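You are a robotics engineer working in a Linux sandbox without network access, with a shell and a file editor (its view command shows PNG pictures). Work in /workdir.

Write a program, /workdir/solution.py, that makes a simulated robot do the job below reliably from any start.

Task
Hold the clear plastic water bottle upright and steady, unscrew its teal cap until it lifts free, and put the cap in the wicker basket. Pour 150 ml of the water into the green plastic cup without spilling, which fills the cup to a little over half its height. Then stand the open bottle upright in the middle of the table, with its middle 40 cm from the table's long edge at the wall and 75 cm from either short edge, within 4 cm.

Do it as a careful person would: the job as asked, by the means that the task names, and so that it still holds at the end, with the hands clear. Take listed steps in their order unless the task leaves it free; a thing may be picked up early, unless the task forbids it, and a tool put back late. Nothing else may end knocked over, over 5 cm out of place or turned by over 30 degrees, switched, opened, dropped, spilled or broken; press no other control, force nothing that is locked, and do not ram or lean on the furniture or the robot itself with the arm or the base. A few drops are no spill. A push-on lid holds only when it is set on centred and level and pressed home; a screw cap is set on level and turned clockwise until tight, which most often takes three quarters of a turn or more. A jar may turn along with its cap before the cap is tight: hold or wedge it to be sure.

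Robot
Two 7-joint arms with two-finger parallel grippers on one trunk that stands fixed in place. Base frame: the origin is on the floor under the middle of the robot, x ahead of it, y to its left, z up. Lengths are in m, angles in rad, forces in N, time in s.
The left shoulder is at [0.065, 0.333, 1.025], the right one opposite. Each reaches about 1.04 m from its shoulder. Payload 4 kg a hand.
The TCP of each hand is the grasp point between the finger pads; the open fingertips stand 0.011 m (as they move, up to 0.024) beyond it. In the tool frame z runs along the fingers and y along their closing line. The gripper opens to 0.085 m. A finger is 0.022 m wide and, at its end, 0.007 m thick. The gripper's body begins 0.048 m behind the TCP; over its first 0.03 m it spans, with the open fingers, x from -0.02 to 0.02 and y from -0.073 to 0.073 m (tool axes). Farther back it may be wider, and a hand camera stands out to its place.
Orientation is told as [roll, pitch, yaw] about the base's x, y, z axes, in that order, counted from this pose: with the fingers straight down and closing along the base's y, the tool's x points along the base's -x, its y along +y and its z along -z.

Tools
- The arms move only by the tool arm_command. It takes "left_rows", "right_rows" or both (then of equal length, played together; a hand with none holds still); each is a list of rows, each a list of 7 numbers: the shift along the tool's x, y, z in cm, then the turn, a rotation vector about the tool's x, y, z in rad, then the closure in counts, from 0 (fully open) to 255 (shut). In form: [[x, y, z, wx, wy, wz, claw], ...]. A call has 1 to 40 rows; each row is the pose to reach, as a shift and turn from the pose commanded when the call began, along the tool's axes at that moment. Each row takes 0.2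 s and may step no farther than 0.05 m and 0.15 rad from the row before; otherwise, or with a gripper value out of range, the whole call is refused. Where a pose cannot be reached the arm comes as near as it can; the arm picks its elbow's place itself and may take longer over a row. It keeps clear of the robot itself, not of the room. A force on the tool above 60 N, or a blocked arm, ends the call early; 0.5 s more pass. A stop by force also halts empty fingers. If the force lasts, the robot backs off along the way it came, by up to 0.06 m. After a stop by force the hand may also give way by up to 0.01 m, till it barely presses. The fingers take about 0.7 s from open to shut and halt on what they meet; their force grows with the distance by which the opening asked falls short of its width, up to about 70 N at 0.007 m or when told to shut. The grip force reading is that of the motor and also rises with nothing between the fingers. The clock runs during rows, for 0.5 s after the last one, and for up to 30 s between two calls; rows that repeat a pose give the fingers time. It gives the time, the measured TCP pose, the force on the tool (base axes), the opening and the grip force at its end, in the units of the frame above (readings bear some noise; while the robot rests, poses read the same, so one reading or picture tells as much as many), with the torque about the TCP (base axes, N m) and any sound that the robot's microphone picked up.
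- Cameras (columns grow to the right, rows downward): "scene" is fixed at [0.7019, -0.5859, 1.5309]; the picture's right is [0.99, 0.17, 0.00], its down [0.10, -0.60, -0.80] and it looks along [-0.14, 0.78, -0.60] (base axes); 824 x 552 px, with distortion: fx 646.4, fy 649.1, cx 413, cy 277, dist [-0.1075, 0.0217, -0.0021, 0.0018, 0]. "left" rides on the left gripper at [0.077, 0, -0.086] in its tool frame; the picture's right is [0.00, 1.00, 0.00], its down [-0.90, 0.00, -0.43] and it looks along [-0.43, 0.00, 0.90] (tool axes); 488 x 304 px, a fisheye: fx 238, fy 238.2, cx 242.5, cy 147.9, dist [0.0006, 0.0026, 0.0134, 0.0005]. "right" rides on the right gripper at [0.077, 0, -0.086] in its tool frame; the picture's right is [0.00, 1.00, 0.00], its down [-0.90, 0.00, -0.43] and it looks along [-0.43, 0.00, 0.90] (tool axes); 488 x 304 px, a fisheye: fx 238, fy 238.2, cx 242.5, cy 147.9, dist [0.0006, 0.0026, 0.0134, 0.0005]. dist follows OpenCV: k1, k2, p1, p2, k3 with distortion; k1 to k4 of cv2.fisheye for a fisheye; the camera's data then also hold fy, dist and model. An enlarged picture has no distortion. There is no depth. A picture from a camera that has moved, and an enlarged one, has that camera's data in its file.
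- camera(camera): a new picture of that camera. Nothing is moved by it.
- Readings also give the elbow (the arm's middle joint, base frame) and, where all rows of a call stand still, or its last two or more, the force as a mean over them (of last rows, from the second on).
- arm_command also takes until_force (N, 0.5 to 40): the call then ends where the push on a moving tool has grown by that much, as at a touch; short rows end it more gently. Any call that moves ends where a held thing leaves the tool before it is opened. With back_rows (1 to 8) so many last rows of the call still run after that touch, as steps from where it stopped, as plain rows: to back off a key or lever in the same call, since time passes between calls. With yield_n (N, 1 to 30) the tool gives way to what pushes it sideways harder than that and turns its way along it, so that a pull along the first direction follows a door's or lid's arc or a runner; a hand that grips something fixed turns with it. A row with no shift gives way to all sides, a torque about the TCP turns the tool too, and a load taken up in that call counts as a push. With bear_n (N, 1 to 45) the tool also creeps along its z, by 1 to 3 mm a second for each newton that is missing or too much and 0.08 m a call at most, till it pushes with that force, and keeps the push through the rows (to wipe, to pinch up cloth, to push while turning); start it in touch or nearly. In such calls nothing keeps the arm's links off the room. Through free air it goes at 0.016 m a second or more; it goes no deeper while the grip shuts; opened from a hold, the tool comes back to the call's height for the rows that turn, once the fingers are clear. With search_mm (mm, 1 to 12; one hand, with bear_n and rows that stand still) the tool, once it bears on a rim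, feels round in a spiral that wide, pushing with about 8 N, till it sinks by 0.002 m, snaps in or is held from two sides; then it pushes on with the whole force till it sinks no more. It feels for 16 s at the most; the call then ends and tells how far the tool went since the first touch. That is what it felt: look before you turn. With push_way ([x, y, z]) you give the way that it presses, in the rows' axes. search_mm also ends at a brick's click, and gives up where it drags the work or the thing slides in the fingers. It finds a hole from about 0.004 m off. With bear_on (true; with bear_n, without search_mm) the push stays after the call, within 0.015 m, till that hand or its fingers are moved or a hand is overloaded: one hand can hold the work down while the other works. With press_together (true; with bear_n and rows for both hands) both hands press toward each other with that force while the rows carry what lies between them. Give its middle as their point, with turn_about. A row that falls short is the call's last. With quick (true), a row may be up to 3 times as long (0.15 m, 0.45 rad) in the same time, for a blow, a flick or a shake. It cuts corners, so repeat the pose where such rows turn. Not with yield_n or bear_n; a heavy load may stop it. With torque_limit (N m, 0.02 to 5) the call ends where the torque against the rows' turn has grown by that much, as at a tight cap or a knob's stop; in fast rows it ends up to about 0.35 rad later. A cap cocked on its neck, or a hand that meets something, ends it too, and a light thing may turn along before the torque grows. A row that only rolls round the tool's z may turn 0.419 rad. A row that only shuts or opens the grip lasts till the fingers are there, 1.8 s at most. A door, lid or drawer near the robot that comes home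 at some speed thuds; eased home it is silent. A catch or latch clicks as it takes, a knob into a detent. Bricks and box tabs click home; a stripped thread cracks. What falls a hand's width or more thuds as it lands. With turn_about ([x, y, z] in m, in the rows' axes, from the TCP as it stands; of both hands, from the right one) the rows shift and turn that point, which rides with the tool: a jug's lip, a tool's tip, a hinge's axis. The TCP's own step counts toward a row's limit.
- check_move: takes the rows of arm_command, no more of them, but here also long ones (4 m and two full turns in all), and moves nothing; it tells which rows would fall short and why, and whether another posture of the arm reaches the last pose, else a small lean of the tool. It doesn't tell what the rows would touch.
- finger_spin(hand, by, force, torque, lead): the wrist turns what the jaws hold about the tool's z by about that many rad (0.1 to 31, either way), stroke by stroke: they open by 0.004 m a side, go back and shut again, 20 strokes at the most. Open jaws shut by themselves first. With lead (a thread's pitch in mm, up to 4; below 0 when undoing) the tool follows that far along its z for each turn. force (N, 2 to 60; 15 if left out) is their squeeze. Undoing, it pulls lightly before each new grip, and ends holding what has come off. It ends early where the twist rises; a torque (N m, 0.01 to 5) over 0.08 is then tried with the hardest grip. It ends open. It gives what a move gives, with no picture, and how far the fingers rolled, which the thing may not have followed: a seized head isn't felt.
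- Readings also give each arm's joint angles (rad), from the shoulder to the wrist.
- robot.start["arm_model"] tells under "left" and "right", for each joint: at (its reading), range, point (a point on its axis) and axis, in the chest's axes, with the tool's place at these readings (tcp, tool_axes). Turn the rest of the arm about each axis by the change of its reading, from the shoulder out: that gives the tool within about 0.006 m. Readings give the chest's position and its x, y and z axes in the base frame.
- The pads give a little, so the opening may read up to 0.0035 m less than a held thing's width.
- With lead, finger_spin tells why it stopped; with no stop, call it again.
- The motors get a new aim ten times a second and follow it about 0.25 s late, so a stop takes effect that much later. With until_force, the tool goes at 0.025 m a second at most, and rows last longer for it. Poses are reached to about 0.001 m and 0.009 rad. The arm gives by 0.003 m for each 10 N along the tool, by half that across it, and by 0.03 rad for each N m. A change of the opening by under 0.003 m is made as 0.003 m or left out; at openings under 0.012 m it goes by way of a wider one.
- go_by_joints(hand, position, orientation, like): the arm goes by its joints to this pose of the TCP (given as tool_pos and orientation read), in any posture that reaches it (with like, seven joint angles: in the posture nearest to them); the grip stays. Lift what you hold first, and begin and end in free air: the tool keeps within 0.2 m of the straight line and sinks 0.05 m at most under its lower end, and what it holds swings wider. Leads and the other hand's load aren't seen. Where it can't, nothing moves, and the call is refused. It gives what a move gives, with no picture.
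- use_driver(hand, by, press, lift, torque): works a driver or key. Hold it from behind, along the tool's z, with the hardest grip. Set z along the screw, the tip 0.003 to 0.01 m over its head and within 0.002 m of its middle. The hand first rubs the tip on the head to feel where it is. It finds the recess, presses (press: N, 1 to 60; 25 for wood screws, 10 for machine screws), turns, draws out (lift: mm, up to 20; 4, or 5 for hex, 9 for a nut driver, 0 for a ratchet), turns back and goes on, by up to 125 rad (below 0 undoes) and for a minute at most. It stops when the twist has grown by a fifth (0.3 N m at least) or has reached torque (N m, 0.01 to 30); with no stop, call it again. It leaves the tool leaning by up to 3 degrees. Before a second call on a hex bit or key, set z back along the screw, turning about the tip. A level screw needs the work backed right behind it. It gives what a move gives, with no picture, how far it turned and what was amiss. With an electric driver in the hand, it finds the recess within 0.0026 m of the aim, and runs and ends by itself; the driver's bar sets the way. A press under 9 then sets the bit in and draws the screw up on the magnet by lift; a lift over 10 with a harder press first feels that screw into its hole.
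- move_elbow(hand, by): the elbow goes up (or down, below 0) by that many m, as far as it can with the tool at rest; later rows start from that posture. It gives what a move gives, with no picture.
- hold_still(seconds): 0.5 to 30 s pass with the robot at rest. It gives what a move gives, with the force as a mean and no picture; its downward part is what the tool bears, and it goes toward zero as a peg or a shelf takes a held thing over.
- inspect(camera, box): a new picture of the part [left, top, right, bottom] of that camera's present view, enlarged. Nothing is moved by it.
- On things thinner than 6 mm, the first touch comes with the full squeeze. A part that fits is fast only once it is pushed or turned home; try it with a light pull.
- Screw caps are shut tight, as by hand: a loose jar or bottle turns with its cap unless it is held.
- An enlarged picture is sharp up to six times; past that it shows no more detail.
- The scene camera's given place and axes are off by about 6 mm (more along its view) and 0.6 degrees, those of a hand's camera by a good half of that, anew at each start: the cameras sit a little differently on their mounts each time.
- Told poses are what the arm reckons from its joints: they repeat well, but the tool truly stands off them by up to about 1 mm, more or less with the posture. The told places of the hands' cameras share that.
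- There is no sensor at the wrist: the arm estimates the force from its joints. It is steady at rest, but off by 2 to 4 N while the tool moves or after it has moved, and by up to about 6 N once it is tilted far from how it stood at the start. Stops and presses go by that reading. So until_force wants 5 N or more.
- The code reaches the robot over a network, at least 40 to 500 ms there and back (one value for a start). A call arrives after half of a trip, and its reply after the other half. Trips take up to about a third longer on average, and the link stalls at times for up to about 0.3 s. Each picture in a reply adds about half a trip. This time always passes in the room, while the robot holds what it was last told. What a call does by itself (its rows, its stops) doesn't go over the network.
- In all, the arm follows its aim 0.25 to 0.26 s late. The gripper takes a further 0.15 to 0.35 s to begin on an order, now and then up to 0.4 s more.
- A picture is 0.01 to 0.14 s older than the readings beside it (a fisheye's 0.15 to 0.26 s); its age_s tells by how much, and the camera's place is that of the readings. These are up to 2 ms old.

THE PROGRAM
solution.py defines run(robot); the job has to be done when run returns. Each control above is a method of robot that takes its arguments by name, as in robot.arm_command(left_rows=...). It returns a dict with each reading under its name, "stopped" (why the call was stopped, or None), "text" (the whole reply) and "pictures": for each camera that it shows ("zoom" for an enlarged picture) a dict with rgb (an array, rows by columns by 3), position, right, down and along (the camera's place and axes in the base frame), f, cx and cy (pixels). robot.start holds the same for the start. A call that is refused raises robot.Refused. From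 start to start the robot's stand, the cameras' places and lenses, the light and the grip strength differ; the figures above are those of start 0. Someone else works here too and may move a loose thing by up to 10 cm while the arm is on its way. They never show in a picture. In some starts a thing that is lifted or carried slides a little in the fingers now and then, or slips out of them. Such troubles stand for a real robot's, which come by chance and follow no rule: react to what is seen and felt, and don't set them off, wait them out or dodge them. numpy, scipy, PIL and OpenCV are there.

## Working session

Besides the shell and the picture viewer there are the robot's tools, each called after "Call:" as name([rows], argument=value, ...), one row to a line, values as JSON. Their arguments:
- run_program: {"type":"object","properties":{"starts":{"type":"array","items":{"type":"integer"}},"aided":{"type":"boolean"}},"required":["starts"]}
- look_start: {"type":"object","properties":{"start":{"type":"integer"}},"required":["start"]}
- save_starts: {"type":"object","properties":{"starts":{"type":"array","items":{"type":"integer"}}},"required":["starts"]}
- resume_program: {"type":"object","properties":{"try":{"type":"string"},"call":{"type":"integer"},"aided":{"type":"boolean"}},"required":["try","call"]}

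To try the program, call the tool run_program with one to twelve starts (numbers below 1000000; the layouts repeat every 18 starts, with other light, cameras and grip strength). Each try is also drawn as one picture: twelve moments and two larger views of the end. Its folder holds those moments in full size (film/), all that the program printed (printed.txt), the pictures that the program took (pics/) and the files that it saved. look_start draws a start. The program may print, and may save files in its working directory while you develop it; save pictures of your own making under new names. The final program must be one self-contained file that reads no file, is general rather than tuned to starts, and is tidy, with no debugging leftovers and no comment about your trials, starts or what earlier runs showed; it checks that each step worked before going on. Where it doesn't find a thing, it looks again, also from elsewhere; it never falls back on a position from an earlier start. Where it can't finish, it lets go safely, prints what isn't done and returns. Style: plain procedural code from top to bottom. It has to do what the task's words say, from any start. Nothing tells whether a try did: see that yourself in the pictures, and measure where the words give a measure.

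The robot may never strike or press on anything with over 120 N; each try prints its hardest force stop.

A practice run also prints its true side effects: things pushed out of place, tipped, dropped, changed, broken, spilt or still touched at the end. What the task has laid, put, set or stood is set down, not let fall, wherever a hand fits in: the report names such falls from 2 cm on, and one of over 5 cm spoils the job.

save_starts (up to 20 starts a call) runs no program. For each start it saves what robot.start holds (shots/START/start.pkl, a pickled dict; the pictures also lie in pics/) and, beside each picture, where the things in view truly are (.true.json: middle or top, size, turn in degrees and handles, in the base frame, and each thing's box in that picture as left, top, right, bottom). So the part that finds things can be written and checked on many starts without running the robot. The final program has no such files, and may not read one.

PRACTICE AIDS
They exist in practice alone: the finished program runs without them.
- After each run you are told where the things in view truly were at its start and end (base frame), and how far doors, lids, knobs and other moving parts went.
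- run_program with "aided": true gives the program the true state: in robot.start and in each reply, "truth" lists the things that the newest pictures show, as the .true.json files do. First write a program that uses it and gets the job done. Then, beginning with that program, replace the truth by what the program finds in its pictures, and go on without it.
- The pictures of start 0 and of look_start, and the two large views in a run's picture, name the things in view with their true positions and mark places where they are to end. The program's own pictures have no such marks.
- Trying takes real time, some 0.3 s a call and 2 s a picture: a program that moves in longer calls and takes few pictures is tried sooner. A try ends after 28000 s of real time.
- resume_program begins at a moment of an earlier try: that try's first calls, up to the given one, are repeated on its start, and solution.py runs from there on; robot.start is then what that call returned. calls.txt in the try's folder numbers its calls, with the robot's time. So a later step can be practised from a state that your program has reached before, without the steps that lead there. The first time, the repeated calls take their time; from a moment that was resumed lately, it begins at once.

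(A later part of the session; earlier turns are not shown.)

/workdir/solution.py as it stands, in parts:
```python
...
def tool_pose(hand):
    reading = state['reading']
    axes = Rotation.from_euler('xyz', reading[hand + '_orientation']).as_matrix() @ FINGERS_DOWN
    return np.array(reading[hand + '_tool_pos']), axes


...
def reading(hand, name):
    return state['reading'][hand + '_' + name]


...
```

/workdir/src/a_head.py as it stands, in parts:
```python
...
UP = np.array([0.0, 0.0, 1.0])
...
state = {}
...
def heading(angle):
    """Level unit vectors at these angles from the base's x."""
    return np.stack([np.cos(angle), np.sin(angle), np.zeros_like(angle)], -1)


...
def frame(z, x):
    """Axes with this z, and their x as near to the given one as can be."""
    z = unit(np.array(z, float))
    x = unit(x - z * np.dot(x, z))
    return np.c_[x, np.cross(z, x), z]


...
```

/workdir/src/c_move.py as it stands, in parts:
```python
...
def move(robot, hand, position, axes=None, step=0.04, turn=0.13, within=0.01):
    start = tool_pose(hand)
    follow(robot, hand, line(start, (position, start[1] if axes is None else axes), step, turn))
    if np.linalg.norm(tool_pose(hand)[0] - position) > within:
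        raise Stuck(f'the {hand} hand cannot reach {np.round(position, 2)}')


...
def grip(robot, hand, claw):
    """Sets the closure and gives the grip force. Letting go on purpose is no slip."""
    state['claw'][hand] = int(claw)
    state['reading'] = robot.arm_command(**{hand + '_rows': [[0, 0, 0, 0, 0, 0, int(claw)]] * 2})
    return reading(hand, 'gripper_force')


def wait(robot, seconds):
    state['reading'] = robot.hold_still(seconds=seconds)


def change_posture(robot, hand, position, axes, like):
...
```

```bash
cd /workdir; cat dev/x3.py; cat dev/mk3.sh; cat dev/x4.py; for d in runs/02[0-9]_* runs/030_*; do echo "== $d"; head -c 1100 $d/printed.txt; done 2>/dev/null | cut -c1-260 | head -150
```

```text
def run(robot):
    import os
    k = int(open('/workdir/dev/counter').read()); open('/workdir/dev/counter', 'w').write(str(k + 1))
    T = {t['name']: t for t in robot.start['truth']}
    b = np.array(T['water bottle']['centre']); b[2] = 0.79
    state.update(claw={'left': 0, 'right': 0}, mount={}, table=np.array([0.85, 0.1, 0.79]), reading=robot.start)
    along = heading(0.3); axes = frame(along, UP)
    change_posture(robot, 'right', [0.49, 0.0, 0.79 + 0.37], frame(heading(0.2), UP), like=[0.6, 0.4, -0.4, 2.4, -0.6, -1.4, 0.3])
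    move(robot, 'right', b - 0.09 * along + 0.3 * UP, axes)
    move(robot, 'right', b - 0.09 * along + 0.1 * UP, axes)
    move(robot, 'right', b + 0.1 * UP, axes, step=0.015)
    def go(claws, wiggle=0):
        t = state.get('t', 0)
        r = robot.arm_command(right_rows=[[wiggle * (1 if i % 2 else -1) * (i < len(claws) - 1), 0, 0, 0, 0, 0, c] for i, c in enumerate(claws)])
        state['t'] = r['time_s']
        return f"{r['right_gripper_width'] * 1000 - 60:.1f}/{r['right_gripper_force']:.0f}" + ('CRACK' if 'crack' in r['text'] else '') + ('S' if r['stopped'] else '')
    for name, calls in [list(PLAN.items())[k % len(PLAN)]]:
        out = []
        for i in range(N):
            o = [go(*c) for c in calls]
            o.append(go([calls[-1][0][-1]] * 3)); out.append(o[-2] + '>' + o[-1] + ('(CRACK)' if 'CRACK' in ''.join(o[:-1]) else ''))
            if 'CRACK' in out[-1]: break
        print(name, ' '.join(out))
        if 'CRACK' in out[-1]: break
cd /workdir; echo 0 > dev/counter; cat src/a_head.py src/b_see.py src/c_move.py src/d_steps.py dev/x3.py > solution.py; echo "$1" >> solution.py

def run(robot):
    T = {t['name']: t for t in robot.start['truth']}
    b = np.array(T['water bottle']['centre']); b[2] = 0.79
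    state.update(claw={'left': 0, 'right': 0}, mount={}, table=np.array([0.85, 0.1, 0.79]), reading=robot.start)
    along = heading(0.3); axes = frame(along, UP)
    change_posture(robot, 'right', [0.49, 0.0, 0.79 + 0.37], frame(heading(0.2), UP), like=[0.6, 0.4, -0.4, 2.4, -0.6, -1.4, 0.3])
    move(robot, 'right', b - 0.09 * along + 0.3 * UP, axes)
    move(robot, 'right', b - 0.09 * along + 0.1 * UP, axes)
    move(robot, 'right', b + 0.1 * UP, axes, step=0.015)
    def fmt(r):
        t = state.get('t', 0); state['t'] = r['time_s']
        return f"{r['right_gripper_width'] * 1000 - 60:.1f}/{r['right_gripper_force']:.0f}[{r['time_s'] - t:.1f}]" + ('CRACK' if 'crack' in r['text'] else '') + ('S' if r['stopped'] else '')
    for i in range(N):
        fmt(robot.arm_command(right_rows=[[-0.2, 0, 0, 0, 0, 0, 0]] * 3) if i else robot.hold_still(seconds=0.5))
        o = [fmt(robot.arm_command(right_rows=[[0.2, 0, 0, 0, 0, 0, C]]))]
        for k in range(2):
            o.append(fmt(robot.hold_still(seconds=0.5)))
        o.append(fmt(robot.arm_command(right_rows=[[0, 0, 0, 0, 0, 0, C]] * 2)))
        print(' '.join(o))
        if 'CRACK' in ''.join(o): break
== runs/020_start12
left A 65.1/0.1/1.6 65.1/0.0/1.7 65.1/0.1/1.9 65.1/0.1/1.7 65.1/0.1/1.8 65.1/0.1/1.7 65.1/0.0/1.9 65.1/0.1/1.7
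left B 65.1/0.0/1.5 65.1/0.1/1.4 65.1/0.0/1.5 65.1/0.2/1.5 65.1/0.0/1.4 65.1/0.2/1.7 65.1/0.0/1.5 65.1/0.0/1.8
left C 65.1/0.1/1.7 65.1/0.2/1.7 65.1/0.0/1.9 65.1/0.0/1.5 65.1/0.1/1.5 65.1/0.1/1.7 65.1/0.0/1.5 65.1/0.1/1.7
left D 65.1/0.0/2.2 65.1/0.0/2.9 65.6/0.0/2.1 65.6/0.1/2.3 65.1/0.0/2.8 65.1/0.1/2.1 65.1/0.1/2.9 65.1/0.1/2.9
left E 63.2/0.0/1.6 63.2/0.1/1.9 63.2/0.0/1.6 63.2/0.0/1.8 63.2/0.1/1.7 63.2/0.1/1.7 63.2/0.0/1.7 63.2/0.2/1.9
left F 63.2/0.1/1.3 63.2/0.1/1.6 63.2/0.1/1.5 63.2/0.1/1.3 63.2/0.1/1.5 63.2/0.1/1.5 63.2/0.0/1.5 63.2/0.1/1.4
right A 65.6/1.3/1.7 65.6/1.2/1.8 65.6/0.6/1.7 65.6/1.2/1.7 65.1/0.6/1.7 65.1/1.0/1.7 65.1/0.1/1.8 65.1/0.7/1.7
right B 65.1/0.6/1.7 65.1/0.5/1.5 65.1/0.8/1.7 65.1/0.2/1.7 65.1/0.2/1.6 65.1/0.2/1.5 65.1/0.5/1.7 65.1/0.4/1.6
right C 65.1/0.8/1.7 65.1/1.0/1.5 65.1/0.5/1.7 65.1/0.6/1.5 65.1/0.5/1.7 65.1/0.3/1.7 65.1/0.8/1.5 65.1/0.1/1.6
right D 65.1/0.8/2.1 65.1/0.7/2.2 65.6/0.0/2.3 65.1/0.0/2.9 65.6/0.1/2.1 65.6/0.0/2.4 65.1/0.7/2.9== runs/021_start12
48 two 69.9/3/1.8 69.9/2/1.9 69.9/3/1.9 69.9/2/1.7 69.9/2/1.7 69.9/2/1.7 69.9/3/1.7 69.9/2/1.7 69.9/2/1.7 69.9/2/1.7 69.9/3/1.7 69.9/3/1.7 69.9/3/1.7 69.9/2/1.7
48 one 69.9/2/1.5>69.9/2/1.1 69.9/2/1.9>69.9/2/1.1 69.9/2/1.4>69.9/2/1.1 69.9/3/1.5>69.9/2/1.0 69.9/2/1.7>69.9/2/1.1 69.9/3/1.5>69.9/3/1.1 69.9/3/1.6>69.9/3/1.1 69.9/3/1.5>69.9/2/1.0 69.9/2/1.5>69.9/2/1.0 69.9/2/1.6>69.9/2/1.0 69.9/2/1.5>69.9/2/1.0 69.9/2/1.5>
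48 six 69.9/3/2.5 69.9/2/2.7 69.9/3/2.7 69.9/3/2.5 69.9/2/2.7 69.9/2/2.5 69.9/2/2.4 69.9/3/2.5 69.9/3/2.5 69.9/3/2.5 69.9/2/2.5 69.9/2/2.6 69.9/2/2.5 69.9/3/2.5
48 via 69.9/2/1.7 69.9/2/1.7 69.9/2/1.7 69.9/2/1.6 69.9/2/1.5 69.9/2/1.7 69.9/2/2.1 69.9/2/1.7 69.9/3/1.5 69.9/3/1.7 69.9/2/1.7 69.9/3/1.9 69.9/3/1.5 69.9/2/1.7
52 two 69.9/17/1.8 69.9/17/1.7 69.9/16/1.6 69.9/18/1.9 69.9/17/1.9 69.9/17/1.9 69.9/17/1.9 69.9/17/2.1 69.9/16/1.9 69.9/17/1.9 69.9/18/1.7 69.9/16/1.7 69.9/18/1.9 69.9/17/1.7
52 one 69.9/17/1.9>69.9/17/1.0 69.9/18/1.7>69.9/17/1.1 69.9/17/1.5>69.9/17/1.0 69.9/17/1.5>69.9/18/1.1 69.9/16/1.7>69.9/17/1.0 == runs/022_start12
68 3.7/9 3.7/8 3.7/8 3.7/8 3.7/8 3.7/7 3.7/7 3.7/8 3.7/7 3.7/7 3.7/7 3.7/7 3.7/7 3.7/7
70 2.9/11 2.9/0CRACKS
== runs/022_start13
68 3.6/8 3.6/7 3.6/7 3.6/7 3.6/7 3.6/7 3.6/7 3.6/8 3.6/7 3.6/7 3.6/7 3.6/7 3.6/7 3.6/7
70 -4.4/27CRACK
== runs/022_start18
68 3.6/8 3.6/8 3.6/8 3.6/8 3.6/7 3.2/8 3.2/8 3.2/8 3.2/7 3.2/8 3.2/8 3.2/8 3.2/8 3.2/7
70 2.4/0CRACKS
== runs/022_start4
68 3.7/9 3.7/8 3.7/7 3.7/7 3.7/8 3.7/7 3.7/7 3.7/7 3.7/7 3.7/7 3.7/7 3.7/6 3.7/8 3.7/7
70 2.6/11 9.3/2S 2.6/10 1.9/0CRACKS
== runs/023_start12
76 -4.1/37CRACK
== runs/023_start13
76 1.2/19 0.4/0CRACKS
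== runs/023_start15
76 2.0/19 2.4/16 2.4/16 2.0/16 2.0/16 2.0/18 2.0/14
75 2.4/13 2.4/12 2.4/12 2.4/12 2.0/15 2.0/14 2.0/15
74 2.4/14 2.4/13 2.4/12 2.4/12 2.4/13 2.4/12 2.8/12
77 2.0/17 2.0/17 2.0/17 2.0/17 2.0/17 2.0/17 2.0/17
78 1.2/19 1.6/17 1.6/17 1.6/16 1.6/16 1.6/16 1.6/17
== runs/023_start18
76 -0.5/0CRACKS
== runs/023_start2
76 1.7/17 1.1/18 1.7/13 0.1/0CRACKS
== runs/023_start4
76 1.6/16 1.6/13 -0.5/0CRACKS
== runs/024_start12
from35 9.9/2CRACK
== runs/024_start13
from35 0.0/21 1.2/10 0.4/0CRACKS
== runs/024_start18
from35 1.2/13 0.1/0CRACKS
== runs/024_start2
from35 2.0/15 1.7/15 1.7/15 1.7/15 1.7/16 1.7/16 1.7/16 1.7/16 1.7/16 1.7/15
ramp3 1.7/16 0.1/0CRACKS
== runs/025_start12
0.0/36/2.1 0.0/47/2.3 (0.0/47/1.3) 85.3/0/2.3 | 18.1/0/1.6 (18.1/0/1.3) 85.3/0/1.7 (85.3/0/1.4) | 18.4/0/1.7 (18.4/0/1.4) 85.3/0/1.6 (85.3/0/1.4) | 18.9/0/1.7 (18.9/0/1.4) 85.3/0/1.7 (85.3/0/1.4)
== runs/025_start13
0.0/56/1.8 0.0/56/1.9 (0.0/57/1.2) 84.8/0/2.1 | 18.8/0/1.6 (18.8/0/1.2) 85.2/0/1.4 (85.2/0/1.2) | 18.4/0/1.5 (18.4/0/1.3) 85.2/0/1.4 (85.2/0/1.2) | 18.8/0/1.6 (18.8/0/1.1) 85.2/0/1.4 (85.2/0/1.2)
== runs/025_start14
0.0/52/1.9 0.0/53/2.4 (0.0/54/1.3) 85.1/0/2.1 | 18.4/0/1.5 (18.4/0/1.3) 85.1/0/1.5 (85.1/0/1.3) | 18.4/0/1.8 (18.4/0/1.3) 84.9/0/1.6 (84.9/0/1.3) | 18.4/0/1.6 (18.4/0/1.3) 85.1/0/1.6 (85.1/0/1.3)
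== runs/025_start15
0.0/48/1.8 0.0/39/2.4 (0.0/39/1.1) 85.2/0/2.1 | 18.9/0/1.6 (18.9/0/1.2) 85.2/0/1.4 (85.2/0/1.2) | 17.9/0/1.8 (17.9/0/1.3) 85.2/0/1.7 (85.2/0/1.2) | 18.5/0/1.5 (18.5/0/1.2) 85.2/0/1.6 (85.2/0/1.1)
== runs/025_start16
0.0/36/2.0 0.0/36/1.9 (0.0/36/1.1) 85.1/0/2.0 | 18.1/0/1.6 (18.1/0/1.0) 85.1/0/1.3 (85.1/0/1.1) | 18.5/0/1.4 (18.5/0/1.1) 85.1/0/1.4 (85.1/0/1.0) | 18.5/0/1.6 (18.5/0/1.0) 85.1/0/1.3 (85.1/0/1.0)
== runs/025_start18
0.0/62/2.0 0.0/61/2.0 (0.0/62/1.2) 85.2/0/1.9 | 17.9/0/1.5 (17.9/0/1.2) 85.2/0/1.6 (85.2/0/1.2) | 17.9/0/1.5 (17.9/0/1.2) 85.2/0/1.5 (85.2/0/1.3) | 18.5/0/1.4 (18.5/0/1.2) 85.2/0/1.5 (85.2/0/1.3)
== runs/025_start2
0.0/63/1.8 0.0/62/1.9 (0.0/62/1.1) 85.3/0/2.0 | 18.0/0/1.4 (18.0/0/1.0) 85.3/0/1.4 (85.3/0/1.0) | 18.3/0/1.3 (18.3/0/1.1) 84.9/0/1.3 (84.9/0/1.1) | 18.3/0/1.4 (18.3/0/1.1) 84.9/0/1.4 (84.9/0/1.0)
== runs/025_start4
0.0/48/1.8 0.0/54/1.9 (0.0/54/1.1) 84.7/0/1.8 | 18.9/0/1.4 (18.9/0/1.1) 85.1/0/1.4 (85.1/0/1.0) | 18.9/0/1.6 (18.9/0/1.0) 85.1/0/1.4 (85.1/0/1.1) | 17.8/0/1.4 (17.8/0/1.0) 85.1/0/1.3 (85.1/0/1.1)
== runs/025_start7
0.0/60/2.2 0.0/57/2.0 (0.0/57/1.2) 84.8/0/2.0 | 18.9/0/1.4 (18.4/0/1.1) 85.3/0/1.4 (85.3/0/1.1) | 18.9/0/1.4 (18.9/0/1.2) 85.3/0/1.3 (85.3/0/1.2) | 18.4/0/1.3 (18.4/0/1.2) 85.3/0/1.3 (85.3/0/1.1)
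== runs/025_start9
0.0/50/2.5 0.0/45/2.0 (0.0/44/1.3) 85.2/0/2.0 | 18.9/0/1.5 (18.9/0/1.4) 85.2/0/1.6 (85.2/0/1.3) | 18.0/0/1.5 (18.0/0/1.3) 85.2/0/1.6 (85.2/0/1.2) | 18.9/0/1.6 (18.9/0/1.3) 85.2/0/1.7 (85.2/0/1.3)
== runs/026_start12
82 -0.3/17 -0.3/13 -0.9/15 -0.9/15 -0.3/14 -0.3/11 -0.9/12 -0.9/15
== runs/026_start13
82 -2.4/0CRACKS
== runs/026_start18
82 0.1/20 0.1/20 -0.5/20 -0.5/20 -0.5/22 -0.5/21 -0.5/20 -0.5/21
== runs/026_start2
82 -0.5/16 -0.5/19 -1.7/2CRACKS
== runs/027_start12
-5.2/30[1.8]CRACK -0.1/0[1.4] -0.1/0[1.4] -0.1/0[0.8]S
== runs/027_start13
0.0/21[1.4] 1.2/10[1.2] 1.2/10[1.2] 1.2/11[1.1]
0.0/27[1.4] -0.4/0[1.2]CRACK -0.4/0[1.2] -0.4/0[0.7]S
== runs/027_start15
2.0/16[1.4] 2.4/16[1.2] 2.4/16[1.2] 2.4/16[1.1]
2.4/13[1.4] 2.0/16[1.3] 2.0/16[1.1] 2.0/15[1.2]
2.0/16[2.2] 2.0/16[1.2] 2.0/16[1.2] 2.0/16[1.1]
2.4/14[1.4] 2.0/16[1.2] 2.0/16[1.2] 2.0/16[1.1]
2.0/16[2.2] 2.0/16[1.2] 2.0/16[1.2] 2.0/17[1.1]
1.6/18[1.4] 2.0/18[1.3] 2.0/18[1.2] 2.0/18[1.0]
2.0/15[1.4] 2.0/16[1.2] 2.0/16[1.2] 2.0/16[1.1]
2.4/13[1.4] 2.0/16[1.2] 2.0/16[1.3] 2.0/16[1.1]
== runs/027_start18
-2.0/50[1.4] 0.1/0[1.3]CRACK 0.1/0[1.2] 0.1/0[0.7]S
== runs/028_start12
Not done: unscrew_cap the right hand lost its hold
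END {'table': array([0.8478, 0.1116, 0.7913]), 'bottle': array([0.6685, 0.0738, 0.7913]), 'cup': array([ 0.6691, -0.1222,  0.7956])}
== runs/028_start15
Not done: unscrew_cap the left hand lost its hold
END {'table': array([0.793 , 0.102 , 0.7884]), 'bottle': array([0.5953, 0.0917, 0.7884]), 'cup': array([ 0.623 , -0.1255,  0.7932])}
== runs/028_start18
Not done: unscrew_cap the left hand lost its hold
END {'table': array([0.8458, 0.1539, 0.7901]), 'bottle': array([0.614 , 0.1517, 0.7901]), 'cup': array([ 0.6738, -0.0791,  0.7952])}
== runs/029_start2
hold 85.3/0/1.10 85.3/0/1.00 still 85.3/0/0.80 85.3/0/0.80 move 85.3/0/0.80 85.3/0/0.70
z 0 ['60.1/0/1.20 85.3/0/1.40', '60.1/0/1.30 85.3/0/1.20', '60.1/0/1.40 85.3/0/1.30']
z 0.2 ['60.1/0/1.30 85.3/0/1.30', '60.5/0/1.20 85.3/0/1.30', '60.1/0/1.30 85.3/0/1.20']
z 0.5 ['60.1/0/1.30 85.3/0/1.20', '60.1/0/1.30 85.3/0/1.30', '60.1/0/1.20 85.3/0/1.30']
z 2 ['60.1/0/1.30 85.3/0/1.30', '60.1/0/1.20 85.3/0/1.30', '60.1/0/1.20 85.3/0/1.30']
left moves ['60.1/0/1.30', '85.3/0/1.30', '60.1/0/1.20', '85.3/0/1.30', '60.1/0/1.30', '85.3/0/1.20']
ramp 2 ['59.5/0/1.40 85.3/0/1.40', '60.5/0/1.50 85.3/0/1.20']
ramp 4 ['59.5/0/1.80 85.3/0/1.30', '59.5/0/1.80 85.3/0/1.40']
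ramp 8 ['59.2/0/2.30 85.3/0/1.20', '59.5/0/2.40 85.3/0/1.10']
small [(51, '68.5/0/0.80'), (52, '68.5/0/0.70'), (53, '68.5/0/0.80'), (54, '68.5/0/0.80'), (55, '68.5/0/0.70'), (56, '68.5/0/0.80'), (57, '68.5/0/0.80'), (58, '65.1/0/1.20'), (59, '65.1/0/0.80'), (60, '65.1/0/0.80'), (62, '65.1/0/0.70'), (64, '65.1/0/0.80'), (
steps 1.6/4>1.6/10 0.8/0CRACKS>0.8/0(CRACK)
== runs/030_start18
76,70 3.2/10>2.0/11 2.0/0CRACK>2.0/0(CRACK)
```

```bash
cd /workdir; cat > dev/x5.py <<'EOF'

def run(robot):
    T = {t['name']: t for t in robot.start['truth']}
    b = np.array(T['water bottle']['centre']); b[2] = 0.79
    state.update(claw={'left': 0, 'right': 0}, mount={}, table=np.array([0.85, 0.1, 0.79]), reading=robot.start)
    along = heading(0.3); axes = frame(along, UP)
    change_posture(robot, 'right', [0.49, 0.0, 0.79 + 0.37], frame(heading(0.2), UP), like=[0.6, 0.4, -0.4, 2.4, -0.6, -1.4, 0.3])
    move(robot, 'right', b - 0.09 * along + 0.3 * UP, axes)
    move(robot, 'right', b - 0.09 * along + 0.2 * UP, axes)
    move(robot, 'right', b + 0.2 * UP, axes, step=0.015)
    def fmt():
        r = state['reading']
        return f"{r['right_gripper_width'] * 1000 - 60:.1f}/{r['right_gripper_force']:.0f}/F{r['right_ft_force'][2]:.0f}" + ('CRACK' if 'crack' in r['text'] else '') + ('S' if r['stopped'] else '')
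    for i in range(N):
        grip(robot, 'right', C); o = [fmt()]
        for z in ((0.18, 0.165, 0.15, 0.135, 0.11) if i == 0 else (0.11,)):
            try:
                move(robot, 'right', b + z * UP, axes, step=0.008)
            except Stuck as e:
                o.append(str(e)[:50])
            o.append(fmt())
        wait(robot, 1); o.append(fmt())
        t = [x for x in state['reading']['truth'] if x['name'] == 'water bottle']
        print(' '.join(o), t and (t[0]['centre'], t[0]['tilt'], t[0]['yaw']))
        if 'CRACK' in ''.join(o): break
        grip(robot, 'right', 0)
        move(robot, 'right', b + 0.2 * UP, axes, step=0.03)
EOF
cat > dev/mk5.sh <<'EOF'
cd /workdir; cat src/a_head.py src/b_see.py src/c_move.py src/d_steps.py dev/$1.py > solution.py; echo "$2" >> solution.py
EOF
sh dev/mk5.sh x5 "N=8; C=78"; python3 -m py_compile solution.py && echo ok
```

```text
ok
```

Call:
run_program(starts=[12,18,13], aided=true)

```text
start 12: the program crashed; ended at 34 s after 13 calls; force stops 0; side effects: none; picture: runs/031_start12/film.png
truly, at the start (base frame, m): water bottle middle [0.67, 0.07, 0.906], turned -90.0 degrees; plastic cup middle [0.67, -0.13, 0.84], turned -90.0 degrees; wooden table top [0.85, 0.1, 0.79], turned -90.0 degrees; bottle cap middle [0.67, 0.07, 1.018], turned -90.0 degrees; wicker basket middle [0.65, 0.35, 0.845], turned 0.0 degrees
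truly, at the end (base frame, m): water bottle middle [0.669, 0.07, 0.906], turned -88.0 degrees; plastic cup middle [0.67, -0.13, 0.84], turned -90.0 degrees; wooden table top [0.85, 0.1, 0.79], turned -90.0 degrees; bottle cap middle [0.669, 0.07, 1.018], turned -88.0 degrees; wicker basket middle [0.65, 0.35, 0.845], turned 0.0 degrees; bottle cap middle [1.109, 0.007, 0.975], turned -88.0 degrees; bottle cap middle [1.111, 0.126, 0.94], turned -87.0 degrees
-0.9/0/F-1 -0.9/0/F-1 -0.3/3/F7 the right hand cannot reach [0.67 0.07 0.94] 1.3/15/F23 0.8/14/F15 0.8/14/F19 0.8/15/F19 ([0.669, 0.07, 0.906], 0, -88.0)
Traceback (most recent call last):
  File "solution.py", line 880, in run
    move(robot, 'right', b + 0.2 * UP, axes, step=0.03)
    ~~~~^^^^^^^^^^^^^^^^^^^^^^^^^^^^^^^^^^^^^^^^^^^^^^^
  File "solution.py", line 356, in move
    raise Stuck(f'the {hand} hand cannot reach {np.round(position, 2)}')
<run_path>.Stuck: the right hand cannot reach [0.67 0.07 0.99]

start 18: the program crashed; ended at 34 s after 13 calls; force stops 0; side effects: none; picture: runs/031_start18/film.png
truly, at the start (base frame, m): water bottle middle [0.67, 0.12, 0.906], turned -90.0 degrees; plastic cup middle [0.67, -0.08, 0.84], turned -90.0 degrees; wooden table top [0.85, 0.15, 0.79], turned -90.0 degrees; bottle cap middle [0.67, 0.12, 1.018], turned -90.0 degrees
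truly, at the end (base frame, m): water bottle middle [0.67, 0.12, 0.906], turned -88.0 degrees; plastic cup middle [0.67, -0.08, 0.84], turned -90.0 degrees; wooden table top [0.85, 0.15, 0.79], turned -90.0 degrees; bottle cap middle [0.67, 0.12, 1.018], turned -88.0 degrees; wicker basket middle [0.65, 0.4, 0.845], turned 0.0 degrees; bottle cap middle [1.109, 0.057, 0.975], turned -88.0 degrees; bottle cap middle [1.111, 0.176, 0.94], turned -87.0 degrees
truly, parts that move: flip lid turns from 0 (shut) to 150 (open) degrees: -0 at the start, -0 to -0 on the way, -0 at the end
-0.8/0/F-1 -0.8/0/F2 -0.5/2/F6 the right hand cannot reach [0.67 0.12 0.94] -0.5/24/F22 the right arm was stopped in row 6 (right hand): t 1.2/25/F4S the right hand cannot reach [0.67 0.12 0.9 ] 1.2/21/F23 1.2/21/F23 ([0.67, 0.119, 0.906], 0, -88.0)
Traceback (most recent call last):
  File "solution.py", line 880, in run
    move(robot, 'right', b + 0.2 * UP, axes, step=0.03)
    ~~~~^^^^^^^^^^^^^^^^^^^^^^^^^^^^^^^^^^^^^^^^^^^^^^^
  File "solution.py", line 356, in move
    raise Stuck(f'the {hand} hand cannot reach {np.round(position, 2)}')
<run_path>.Stuck: the right hand cannot reach [0.67 0.12 0.99]

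start 13: the program crashed; ended at 31 s after 13 calls; force stops 0; side effects: none; picture: runs/031_start13/film.png
truly, at the start (base frame, m): water bottle middle [0.62, 0.07, 0.906], turned -90.0 degrees; plastic cup middle [0.62, -0.13, 0.84], turned -90.0 degrees; wooden table top [0.8, 0.1, 0.79], turned -90.0 degrees; bottle cap middle [0.62, 0.07, 1.018], turned -90.0 degrees
truly, at the end (base frame, m): water bottle middle [0.619, 0.069, 0.906], turned -88.0 degrees; plastic cup middle [0.62, -0.13, 0.84], turned -90.0 degrees; wooden table top [0.8, 0.1, 0.79], turned -90.0 degrees; bottle cap middle [0.619, 0.069, 1.018], turned -88.0 degrees; wicker basket middle [0.6, 0.35, 0.845], turned 0.0 degrees; bottle cap middle [1.059, 0.007, 0.975], turned -88.0 degrees; bottle cap middle [1.061, 0.126, 0.94], turned -87.0 degrees
-0.8/0/F-1 -0.8/0/F1 -0.4/3/F6 the right hand cannot reach [0.62 0.07 0.94] 0.8/14/F25 the right hand lost its hold 0.4/14/F0S the right hand cannot reach [0.62 0.07 0.9 ] 0.4/14/F15 0.4/14/F15 ([0.619, 0.069, 0.907], 0, -88.0)
Traceback (most recent call last):
  File "solution.py", line 880, in run
    move(robot, 'right', b + 0.2 * UP, axes, step=0.03)
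    ~~~~^^^^^^^^^^^^^^^^^^^^^^^^^^^^^^^^^^^^^^^^^^^^^^^
  File "solution.py", line 356, in move
    raise Stuck(f'the {hand} hand cannot reach {np.round(position, 2)}')
<run_path>.Stuck: the right hand cannot reach [0.62 0.07 0.99]
```

```bash
cd /workdir; sh dev/mk3.sh "N=10; PLAN={'ramp': [([0,0],), ([52,52],), (list(range(54,77,2))+[76],)], 'ramp1': [([0,0],), (list(range(50,77,1))+[76],)], 'ramp3': [([0,0],), (list(range(52,77,3))+[76],)]}"; python3 -m py_compile solution.py && echo ok
```

```text
ok
```

Call:
run_program(starts=[12,18,13,2,4], aided=true)

```text
start 12: the program ran to its end; ended at 121 s after 34 calls; force stops 0; side effects: water bottle is still touched; picture: runs/032_start12/film.png
truly, at the start (base frame, m): water bottle middle [0.67, 0.07, 0.906], turned -90.0 degrees; plastic cup middle [0.67, -0.13, 0.84], turned -90.0 degrees; wooden table top [0.85, 0.1, 0.79], turned -90.0 degrees; bottle cap middle [0.67, 0.07, 1.018], turned -90.0 degrees; wicker basket middle [0.65, 0.35, 0.845], turned 0.0 degrees
truly, at the end (base frame, m): water bottle middle [0.674, 0.07, 0.906], turned -88.0 degrees; plastic cup middle [0.67, -0.13, 0.84], turned -90.0 degrees; wooden table top [0.85, 0.1, 0.79], turned -90.0 degrees; bottle cap middle [0.674, 0.07, 1.018], turned -88.0 degrees; wicker basket middle [0.65, 0.35, 0.845], turned 0.0 degrees; lotion bottle middle [1.109, 0.007, 0.884], turned -88.0 degrees; powder bottle middle [1.111, 0.126, 0.863], turned -87.0 degrees; bottle cap middle [1.111, 0.126, 0.94], turned -87.0 degrees
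ramp1 1.6/14>1.6/14 1.3/4S>0.8/4 0.8/5>0.8/5 0.5/6>0.5/6 0.5/6>0.5/6 0.5/6>0.5/6 0.5/6>-0.1/6 0.8/4>0.8/4 0.5/6>0.5/6 0.5/6>0.5/7

start 18: the program ran to its end; ended at 48 s after 13 calls; force stops 0; side effects: water bottle broken; picture: runs/032_start18/film.png
truly, at the start (base frame, m): water bottle middle [0.67, 0.12, 0.906], turned -90.0 degrees; plastic cup middle [0.67, -0.08, 0.84], turned -90.0 degrees; wooden table top [0.85, 0.15, 0.79], turned -90.0 degrees; bottle cap middle [0.67, 0.12, 1.018], turned -90.0 degrees
truly, at the end (base frame, m): water bottle middle [0.673, 0.12, 0.906], turned -89.0 degrees; plastic cup middle [0.67, -0.08, 0.84], turned -90.0 degrees; wooden table top [0.85, 0.15, 0.79], turned -90.0 degrees; bottle cap middle [0.673, 0.12, 1.018], turned -89.0 degrees; wicker basket middle [0.65, 0.4, 0.845], turned 0.0 degrees; lotion bottle middle [1.109, 0.057, 0.884], turned -88.0 degrees; powder bottle middle [1.111, 0.176, 0.863], turned -87.0 degrees; bottle cap middle [1.111, 0.176, 0.94], turned -87.0 degrees
ramp1 2.0/20>2.0/20 1.6/23>1.6/23 0.1/0CRACK>-0.5/0S(CRACK)

start 13: the program ran to its end; ended at 24 s after 8 calls; force stops 0; side effects: water bottle broken; picture: runs/032_start13/film.png
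truly, at the start (base frame, m): water bottle middle [0.62, 0.07, 0.906], turned -90.0 degrees; plastic cup middle [0.62, -0.13, 0.84], turned -90.0 degrees; wooden table top [0.8, 0.1, 0.79], turned -90.0 degrees; bottle cap middle [0.62, 0.07, 1.018], turned -90.0 degrees
truly, at the end (base frame, m): water bottle middle [0.622, 0.072, 0.906], turned -88.0 degrees; plastic cup middle [0.62, -0.13, 0.84], turned -90.0 degrees; wooden table top [0.8, 0.1, 0.79], turned -90.0 degrees; bottle cap middle [0.622, 0.072, 1.018], turned -88.0 degrees; wicker basket middle [0.6, 0.35, 0.845], turned 0.0 degrees; lotion bottle middle [1.059, 0.007, 0.884], turned -88.0 degrees; powder bottle middle [1.061, 0.126, 0.863], turned -87.0 degrees; bottle cap middle [1.061, 0.126, 0.94], turned -87.0 degrees
ramp -0.4/0CRACKS>0.0/0(CRACK)

start 2: the program ran to its end; ended at 83 s after 40 calls; force stops 0; side effects: water bottle broken; picture: runs/032_start2/film.png
truly, at the start (base frame, m): water bottle middle [0.67, 0.07, 0.906], turned -90.0 degrees; plastic cup middle [0.67, -0.13, 0.84], turned -90.0 degrees; wooden table top [0.85, 0.1, 0.79], turned -90.0 degrees; bottle cap middle [0.67, 0.07, 1.018], turned -90.0 degrees; wicker basket middle [0.65, 0.35, 0.845], turned 0.0 degrees
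truly, at the end (base frame, m): water bottle middle [0.673, 0.071, 0.906], turned -88.0 degrees; plastic cup middle [0.67, -0.13, 0.84], turned -90.0 degrees; wooden table top [0.85, 0.1, 0.79], turned -90.0 degrees; bottle cap middle [0.673, 0.071, 1.018], turned -88.0 degrees; wicker basket middle [0.65, 0.35, 0.845], turned 0.0 degrees; lotion bottle middle [1.109, 0.007, 0.884], turned -88.0 degrees; powder bottle middle [1.111, 0.126, 0.863], turned -87.0 degrees; bottle cap middle [1.111, 0.126, 0.94], turned -87.0 degrees
ramp 0.1/6>0.1/6 0.1/6>0.1/7 0.1/6>0.1/5 0.1/6>0.1/7 0.1/6>0.1/7 0.1/6>0.1/5 0.1/6>0.1/6 0.1/7>0.1/7 0.5/0CRACKS>0.5/0(CRACK)

start 4: the program ran to its end; ended at 75 s after 34 calls; force stops 0; side effects: water bottle is still touched; picture: runs/032_start4/film.png
truly, at the start (base frame, m): water bottle middle [0.62, 0.07, 0.906], turned -90.0 degrees; plastic cup middle [0.62, -0.13, 0.84], turned -90.0 degrees; wooden table top [0.8, 0.1, 0.79], turned -90.0 degrees; bottle cap middle [0.62, 0.07, 1.018], turned -90.0 degrees; wicker basket middle [0.6, 0.35, 0.845], turned 0.0 degrees
truly, at the end (base frame, m): water bottle middle [0.624, 0.071, 0.906], turned -89.0 degrees; plastic cup middle [0.62, -0.13, 0.84], turned -90.0 degrees; wooden table top [0.8, 0.1, 0.79], turned -90.0 degrees; bottle cap middle [0.624, 0.071, 1.018], turned -89.0 degrees; wicker basket middle [0.6, 0.35, 0.845], turned 0.0 degrees; lotion bottle middle [1.059, 0.007, 0.884], turned -88.0 degrees; powder bottle middle [1.061, 0.126, 0.863], turned -87.0 degrees; bottle cap middle [1.061, 0.126, 0.94], turned -87.0 degrees
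ramp3 1.9/19>1.9/20 1.6/20>1.6/20 1.9/16>1.9/17 1.6/17>1.6/16 1.6/18>1.6/18 1.6/18>1.6/17 1.9/16>1.9/16 1.6/19>1.6/20 1.6/17>1.6/16 1.2/15>1.2/15
```

```bash
cd /workdir; cat > dev/x5.py <<'EOF'

def run(robot):
    T = {t['name']: t for t in robot.start['truth']}
    b = np.array(T['water bottle']['centre']); b[2] = 0.79
    state.update(claw={'left': 0, 'right': 0}, mount={}, table=np.array([0.85, 0.1, 0.79]), reading=robot.start)
    along = heading(0.3); axes = frame(along, UP)
    change_posture(robot, 'right', [0.49, 0.0, 0.79 + 0.37], frame(heading(0.2), UP), like=[0.6, 0.4, -0.4, 2.4, -0.6, -1.4, 0.3])
    move(robot, 'right', b - 0.09 * along + 0.3 * UP, axes)
    move(robot, 'right', b - 0.09 * along + 0.2 * UP, axes)
    move(robot, 'right', b + 0.185 * UP, axes, step=0.015)
    def fmt():
        r = state['reading']
        p, R = tool_pose('right')
        return f"z{1000 * (p[2] - 0.79):.0f} p{np.degrees(np.arcsin(R[2, 2])):.1f} {r['right_gripper_width'] * 1000 - 60:.1f}/{r['right_gripper_force']:.0f}/F{r['right_ft_force'][2]:.0f}" + ('CRACK' if 'crack' in r['text'] else '') + ('S' if r['stopped'] else '') + ' |'
    def rel(dz, n):
        state['reading'] = robot.arm_command(right_rows=[[100 * dz * (i + 1) / n, 0, 0, 0, 0, 0, state['claw']['right']] for i in range(n)])
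        if state['reading']['stopped'] and i == 0: print(state['reading']['stopped'])
        return fmt()
    for i in range(N):
        grip(robot, 'right', C); o = [fmt()]
        for k in range(3):
            dz = 0.79 + 0.12 - tool_pose('right')[0][2]
            if dz > -0.004: break
            o.append(rel(dz, int(np.ceil(abs(dz) / STEP))))
        wait(robot, 1); o.append(fmt())
        o.append(rel(0.00015 * reading('right', 'ft_force')[2], 1))
        t = [x for x in state['reading']['truth'] if x['name'] == 'water bottle']
        print(' '.join(o), t and (t[0]['centre'], t[0]['tilt'], t[0]['yaw']))
        if 'CRACK' in ''.join(o): break
        grip(robot, 'right', 0); wait(robot, 0.5)
        move(robot, 'right', b + 0.185 * UP, axes, step=0.03, within=0.1)
        move(robot, 'right', b + 0.185 * UP, axes, step=0.03, within=0.1)
EOF
sh dev/mk5.sh x5 "N=6; C=76; STEP=0.005"; python3 -m py_compile solution.py && echo ok
```

```text
ok
```

Call:
run_program(starts=[12,18,13,2], aided=true)

```text
start 12: the program ran to its end; ended at 139 s after 63 calls; force stops 0; side effects: none; picture: runs/033_start12/film.png
truly, at the start (base frame, m): water bottle middle [0.67, 0.07, 0.906], turned -90.0 degrees; plastic cup middle [0.67, -0.13, 0.84], turned -90.0 degrees; wooden table top [0.85, 0.1, 0.79], turned -90.0 degrees; bottle cap middle [0.67, 0.07, 1.018], turned -90.0 degrees; wicker basket middle [0.65, 0.35, 0.845], turned 0.0 degrees
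truly, at the end (base frame, m): water bottle middle [0.69, 0.079, 0.906], turned -88.0 degrees; plastic cup middle [0.67, -0.13, 0.84], turned -90.0 degrees; wooden table top [0.85, 0.1, 0.79], turned -90.0 degrees; bottle cap middle [0.69, 0.079, 1.018], turned -88.0 degrees; wicker basket middle [0.65, 0.35, 0.845], turned 0.0 degrees; bottle cap middle [1.109, 0.007, 0.975], turned -88.0 degrees; bottle cap middle [1.111, 0.126, 0.94], turned -87.0 degrees
truly, parts that move: flip lid turns from 0 (shut) to 150 (open) degrees: -0 at the start, -0 to -0 on the way, -0 at the end
z185 p0.0 0.5/0/F-1 | z140 p2.0 2.1/16/F19 | z121 p2.3 2.1/16/F19 | z121 p2.1 1.6/16/F20 | z121 p2.0 1.6/16/F17 | ([0.67, 0.069, 0.906], 0, -88.0)
z185 p0.0 0.5/0/F-2 | z164 p1.9 0.8/22/F2S | z135 p3.3 1.6/14/F17 | z121 p3.4 1.6/15/F16 | z121 p3.4 1.6/15/F17 | z121 p3.4 1.6/15/F14 | ([0.671, 0.072, 0.907], 0, -88.0)
z184 p0.1 0.5/0/F-2 | z164 p1.5 3.7/34/F2S | z164 p2.2 0.8/21/F1S | z134 p3.9 1.6/16/F16 | z134 p4.0 1.6/16/F16 | z134 p3.8 1.6/16/F13 | ([0.674, 0.073, 0.906], 0, -88.0)
z185 p-0.1 0.5/0/F-3 | z164 p1.5 4.5/37/F2S | z164 p1.7 4.0/34/F2S | z164 p2.1 4.0/32/F3S | z164 p2.2 4.5/36/F3 | z164 p2.2 4.5/37/F3 | ([0.679, 0.075, 0.907], 0, -88.0)
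z185 p-0.4 0.5/0/F-2 | z164 p2.0 4.5/39/F2S | z164 p2.6 4.0/34/F3S | z164 p3.3 4.5/38/F3S | z164 p3.4 4.5/40/F3 | z164 p3.4 4.5/39/F2 | ([0.686, 0.079, 0.907], 1, -88.0)
z185 p0.0 -0.1/0/F-1 | z163 p3.5 4.8/39/F1S | z137 p6.4 1.3/13/F17 | z121 p6.0 1.3/15/F19 | z121 p6.0 1.6/15/F18 | z121 p5.8 1.6/14/F15 | ([0.69, 0.079, 0.906], 0, -88.0)

start 18: the program ran to its end; ended at 24 s after 8 calls; force stops 0; side effects: water bottle broken; water bottle is still touched; picture: runs/033_start18/film.png
truly, at the start (base frame, m): water bottle middle [0.67, 0.12, 0.906], turned -90.0 degrees; plastic cup middle [0.67, -0.08, 0.84], turned -90.0 degrees; wooden table top [0.85, 0.15, 0.79], turned -90.0 degrees; bottle cap middle [0.67, 0.12, 1.018], turned -90.0 degrees
truly, at the end (base frame, m): water bottle middle [0.672, 0.119, 0.907], turned -89.0 degrees; plastic cup middle [0.67, -0.08, 0.84], turned -90.0 degrees; wooden table top [0.85, 0.15, 0.79], turned -90.0 degrees; bottle cap middle [0.672, 0.118, 1.019], turned -89.0 degrees; wicker basket middle [0.65, 0.4, 0.845], turned 0.0 degrees; bottle cap middle [1.111, 0.176, 0.94], turned -87.0 degrees; lotion bottle middle [1.109, 0.057, 0.884], turned -88.0 degrees; bottle cap middle [1.109, 0.057, 0.975], turned -88.0 degrees; powder bottle middle [1.111, 0.176, 0.863], turned -87.0 degrees
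z185 p-0.0 0.5/0/F-0 | z121 p0.0 -0.8/0/F1CRACK | z120 p-0.1 -0.8/2/F4 | z120 p-0.0 -0.8/2/F3 | ([0.672, 0.119, 0.907], 1, -89.0)

start 13: the program ran to its end; ended at 101 s after 57 calls; force stops 0; side effects: none; picture: runs/033_start13/film.png
truly, at the start (base frame, m): water bottle middle [0.62, 0.07, 0.906], turned -90.0 degrees; plastic cup middle [0.62, -0.13, 0.84], turned -90.0 degrees; wooden table top [0.8, 0.1, 0.79], turned -90.0 degrees; bottle cap middle [0.62, 0.07, 1.018], turned -90.0 degrees
truly, at the end (base frame, m): water bottle middle [0.622, 0.072, 0.906], turned -88.0 degrees; plastic cup middle [0.62, -0.13, 0.84], turned -90.0 degrees; wooden table top [0.8, 0.1, 0.79], turned -90.0 degrees; bottle cap middle [0.622, 0.072, 1.018], turned -88.0 degrees; wicker basket middle [0.6, 0.35, 0.845], turned 0.0 degrees; bottle cap middle [1.059, 0.007, 0.975], turned -88.0 degrees; bottle cap middle [1.061, 0.126, 0.94], turned -87.0 degrees
z185 p0.1 0.4/0/F0 | z120 p-0.0 0.8/4/F2 | z120 p-0.0 0.8/5/F2 | z120 p-0.0 0.8/4/F1 | ([0.622, 0.071, 0.907], 0, -88.0)
z185 p-0.0 0.4/0/F0 | z128 p1.1 0.0/7/F8 | z120 p1.0 0.0/7/F11 | z119 p0.9 0.0/7/F10 | z119 p0.8 0.0/8/F9 | ([0.622, 0.071, 0.906], 0, -88.0)
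z185 p-0.0 0.0/0/F-0 | z125 p0.7 0.4/5/F5 | z119 p0.6 0.4/5/F8 | z118 p0.5 0.4/4/F6 | z118 p0.4 0.4/4/F5 | ([0.622, 0.071, 0.906], 0, -88.0)
z184 p-0.0 0.4/0/F-1 | z120 p-0.0 0.4/5/F0 | z120 p0.0 0.4/5/F0 | z120 p-0.0 0.4/5/F0 | ([0.622, 0.072, 0.907], 0, -88.0)
z185 p-0.0 0.4/0/F1 | z127 p0.9 0.0/7/F9 | z119 p0.9 0.0/7/F10 | z118 p0.7 0.0/6/F8 | z118 p0.6 0.0/6/F6 | ([0.622, 0.072, 0.906], 0, -88.0)
z185 p0.0 0.0/0/F1 | z125 p0.2 -0.8/14/F6 | z125 p0.7 -0.8/14/F11 | z124 p1.1 -0.8/15/F16 | z123 p1.2 -0.8/15/F16 | z123 p1.0 -1.2/14/F14 | ([0.622, 0.072, 0.906], 0, -88.0)

start 2: the program ran to its end; ended at 96 s after 58 calls; force stops 0; side effects: none; picture: runs/033_start2/film.png
truly, at the start (base frame, m): water bottle middle [0.67, 0.07, 0.906], turned -90.0 degrees; plastic cup middle [0.67, -0.13, 0.84], turned -90.0 degrees; wooden table top [0.85, 0.1, 0.79], turned -90.0 degrees; bottle cap middle [0.67, 0.07, 1.018], turned -90.0 degrees; wicker basket middle [0.65, 0.35, 0.845], turned 0.0 degrees
truly, at the end (base frame, m): water bottle middle [0.671, 0.072, 0.906], turned -88.0 degrees; plastic cup middle [0.67, -0.13, 0.84], turned -90.0 degrees; wooden table top [0.85, 0.1, 0.79], turned -90.0 degrees; bottle cap middle [0.671, 0.072, 1.018], turned -88.0 degrees; wicker basket middle [0.65, 0.35, 0.845], turned 0.0 degrees; bottle cap middle [1.109, 0.007, 0.975], turned -88.0 degrees; bottle cap middle [1.111, 0.126, 0.94], turned -87.0 degrees
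z185 p0.0 0.5/0/F0 | z139 p1.9 1.7/19/F18 | z120 p2.0 1.7/19/F20 | z120 p1.9 1.7/19/F20 | z120 p1.9 1.7/19/F18 | ([0.671, 0.071, 0.906], 0, -88.0)
z185 p-0.2 0.5/0/F-0 | z126 p0.6 0.8/6/F6 | z120 p0.8 0.5/6/F6 | z120 p0.6 0.5/5/F6 | z120 p0.5 0.5/6/F4 | ([0.671, 0.072, 0.906], 0, -88.0)
z185 p0.0 0.5/0/F-1 | z128 p1.2 0.5/8/F8 | z120 p1.0 0.1/6/F8 | z120 p1.0 0.1/8/F8 | z120 p0.9 0.1/7/F8 | ([0.67, 0.072, 0.906], 0, -87.0)
z185 p-0.1 0.1/0/F0 | z132 p1.1 -0.5/11/F12 | z120 p1.1 -0.5/11/F12 | z119 p1.1 -0.5/10/F12 | z119 p1.0 -0.5/11/F9 | ([0.671, 0.072, 0.907], 0, -88.0)
z185 p0.0 0.5/0/F1 | z128 p0.8 0.1/7/F7 | z121 p1.1 0.1/9/F8 | z120 p0.9 0.1/7/F8 | z120 p0.8 0.1/8/F7 | ([0.67, 0.072, 0.906], 0, -88.0)
z185 p-0.1 0.1/0/F-1 | z127 p0.4 0.5/4/F8 | z119 p0.6 0.5/5/F7 | z118 p0.3 0.8/5/F6 | z118 p0.2 0.8/5/F5 | ([0.671, 0.072, 0.907], 0, -88.0)
```

```bash
cd /workdir; cat > dev/x6.py <<'EOF'

def run(robot):
    T = {t['name']: t for t in robot.start['truth']}
    b = np.array(T['water bottle']['centre']); b[2] = 0.79
    state.update(claw={'left': 0, 'right': 0}, mount={}, table=np.array([0.85, 0.1, 0.79]), reading=robot.start)
    along = heading(YAW); axes = frame(along, UP)
    change_posture(robot, 'right', [0.49, 0.0, 0.79 + 0.37], frame(heading(0.2), UP), like=[0.6, 0.4, -0.4, 2.4, -0.6, -1.4, 0.3])
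    move(robot, 'right', b - 0.09 * along + 0.3 * UP, axes)
    move(robot, 'right', b - 0.09 * along + 0.2 * UP, axes)
    move(robot, 'right', b + 0.185 * UP, axes, step=0.015)
    def fmt():
        r = state['reading']
        return f"{r['right_gripper_width'] * 1000 - 60:.1f}/{r['right_gripper_force']:.0f}/F{r['right_ft_force'][2]:.0f}" + ('CRACK' if 'crack' in r['text'] else '') + ('S' if r['stopped'] else '')
    for z, c in PLAN:
        move(robot, 'right', b + z / 1000 * UP, axes, step=0.015)
        o = []
        for i in range(N):
            grip(robot, 'right', c); s = fmt(); wait(robot, 0.5); o.append(s + '>' + fmt())
            if 'CRACK' in ''.join(o): break
            grip(robot, 'right', 0)
        t = [x for x in state['reading']['truth'] if x['name'] == 'water bottle']
        print(z, c, ' '.join(o), t and (t[0]['centre'], t[0]['tilt'], t[0]['yaw']))
        if 'CRACK' in ''.join(o): break
EOF
sh dev/mk5.sh x6 "N=1; YAW=0.3; PLAN=[(z, 68) for z in range(174, 126, -3)]"; python3 -m py_compile solution.py && echo ok
```

```text
ok
```

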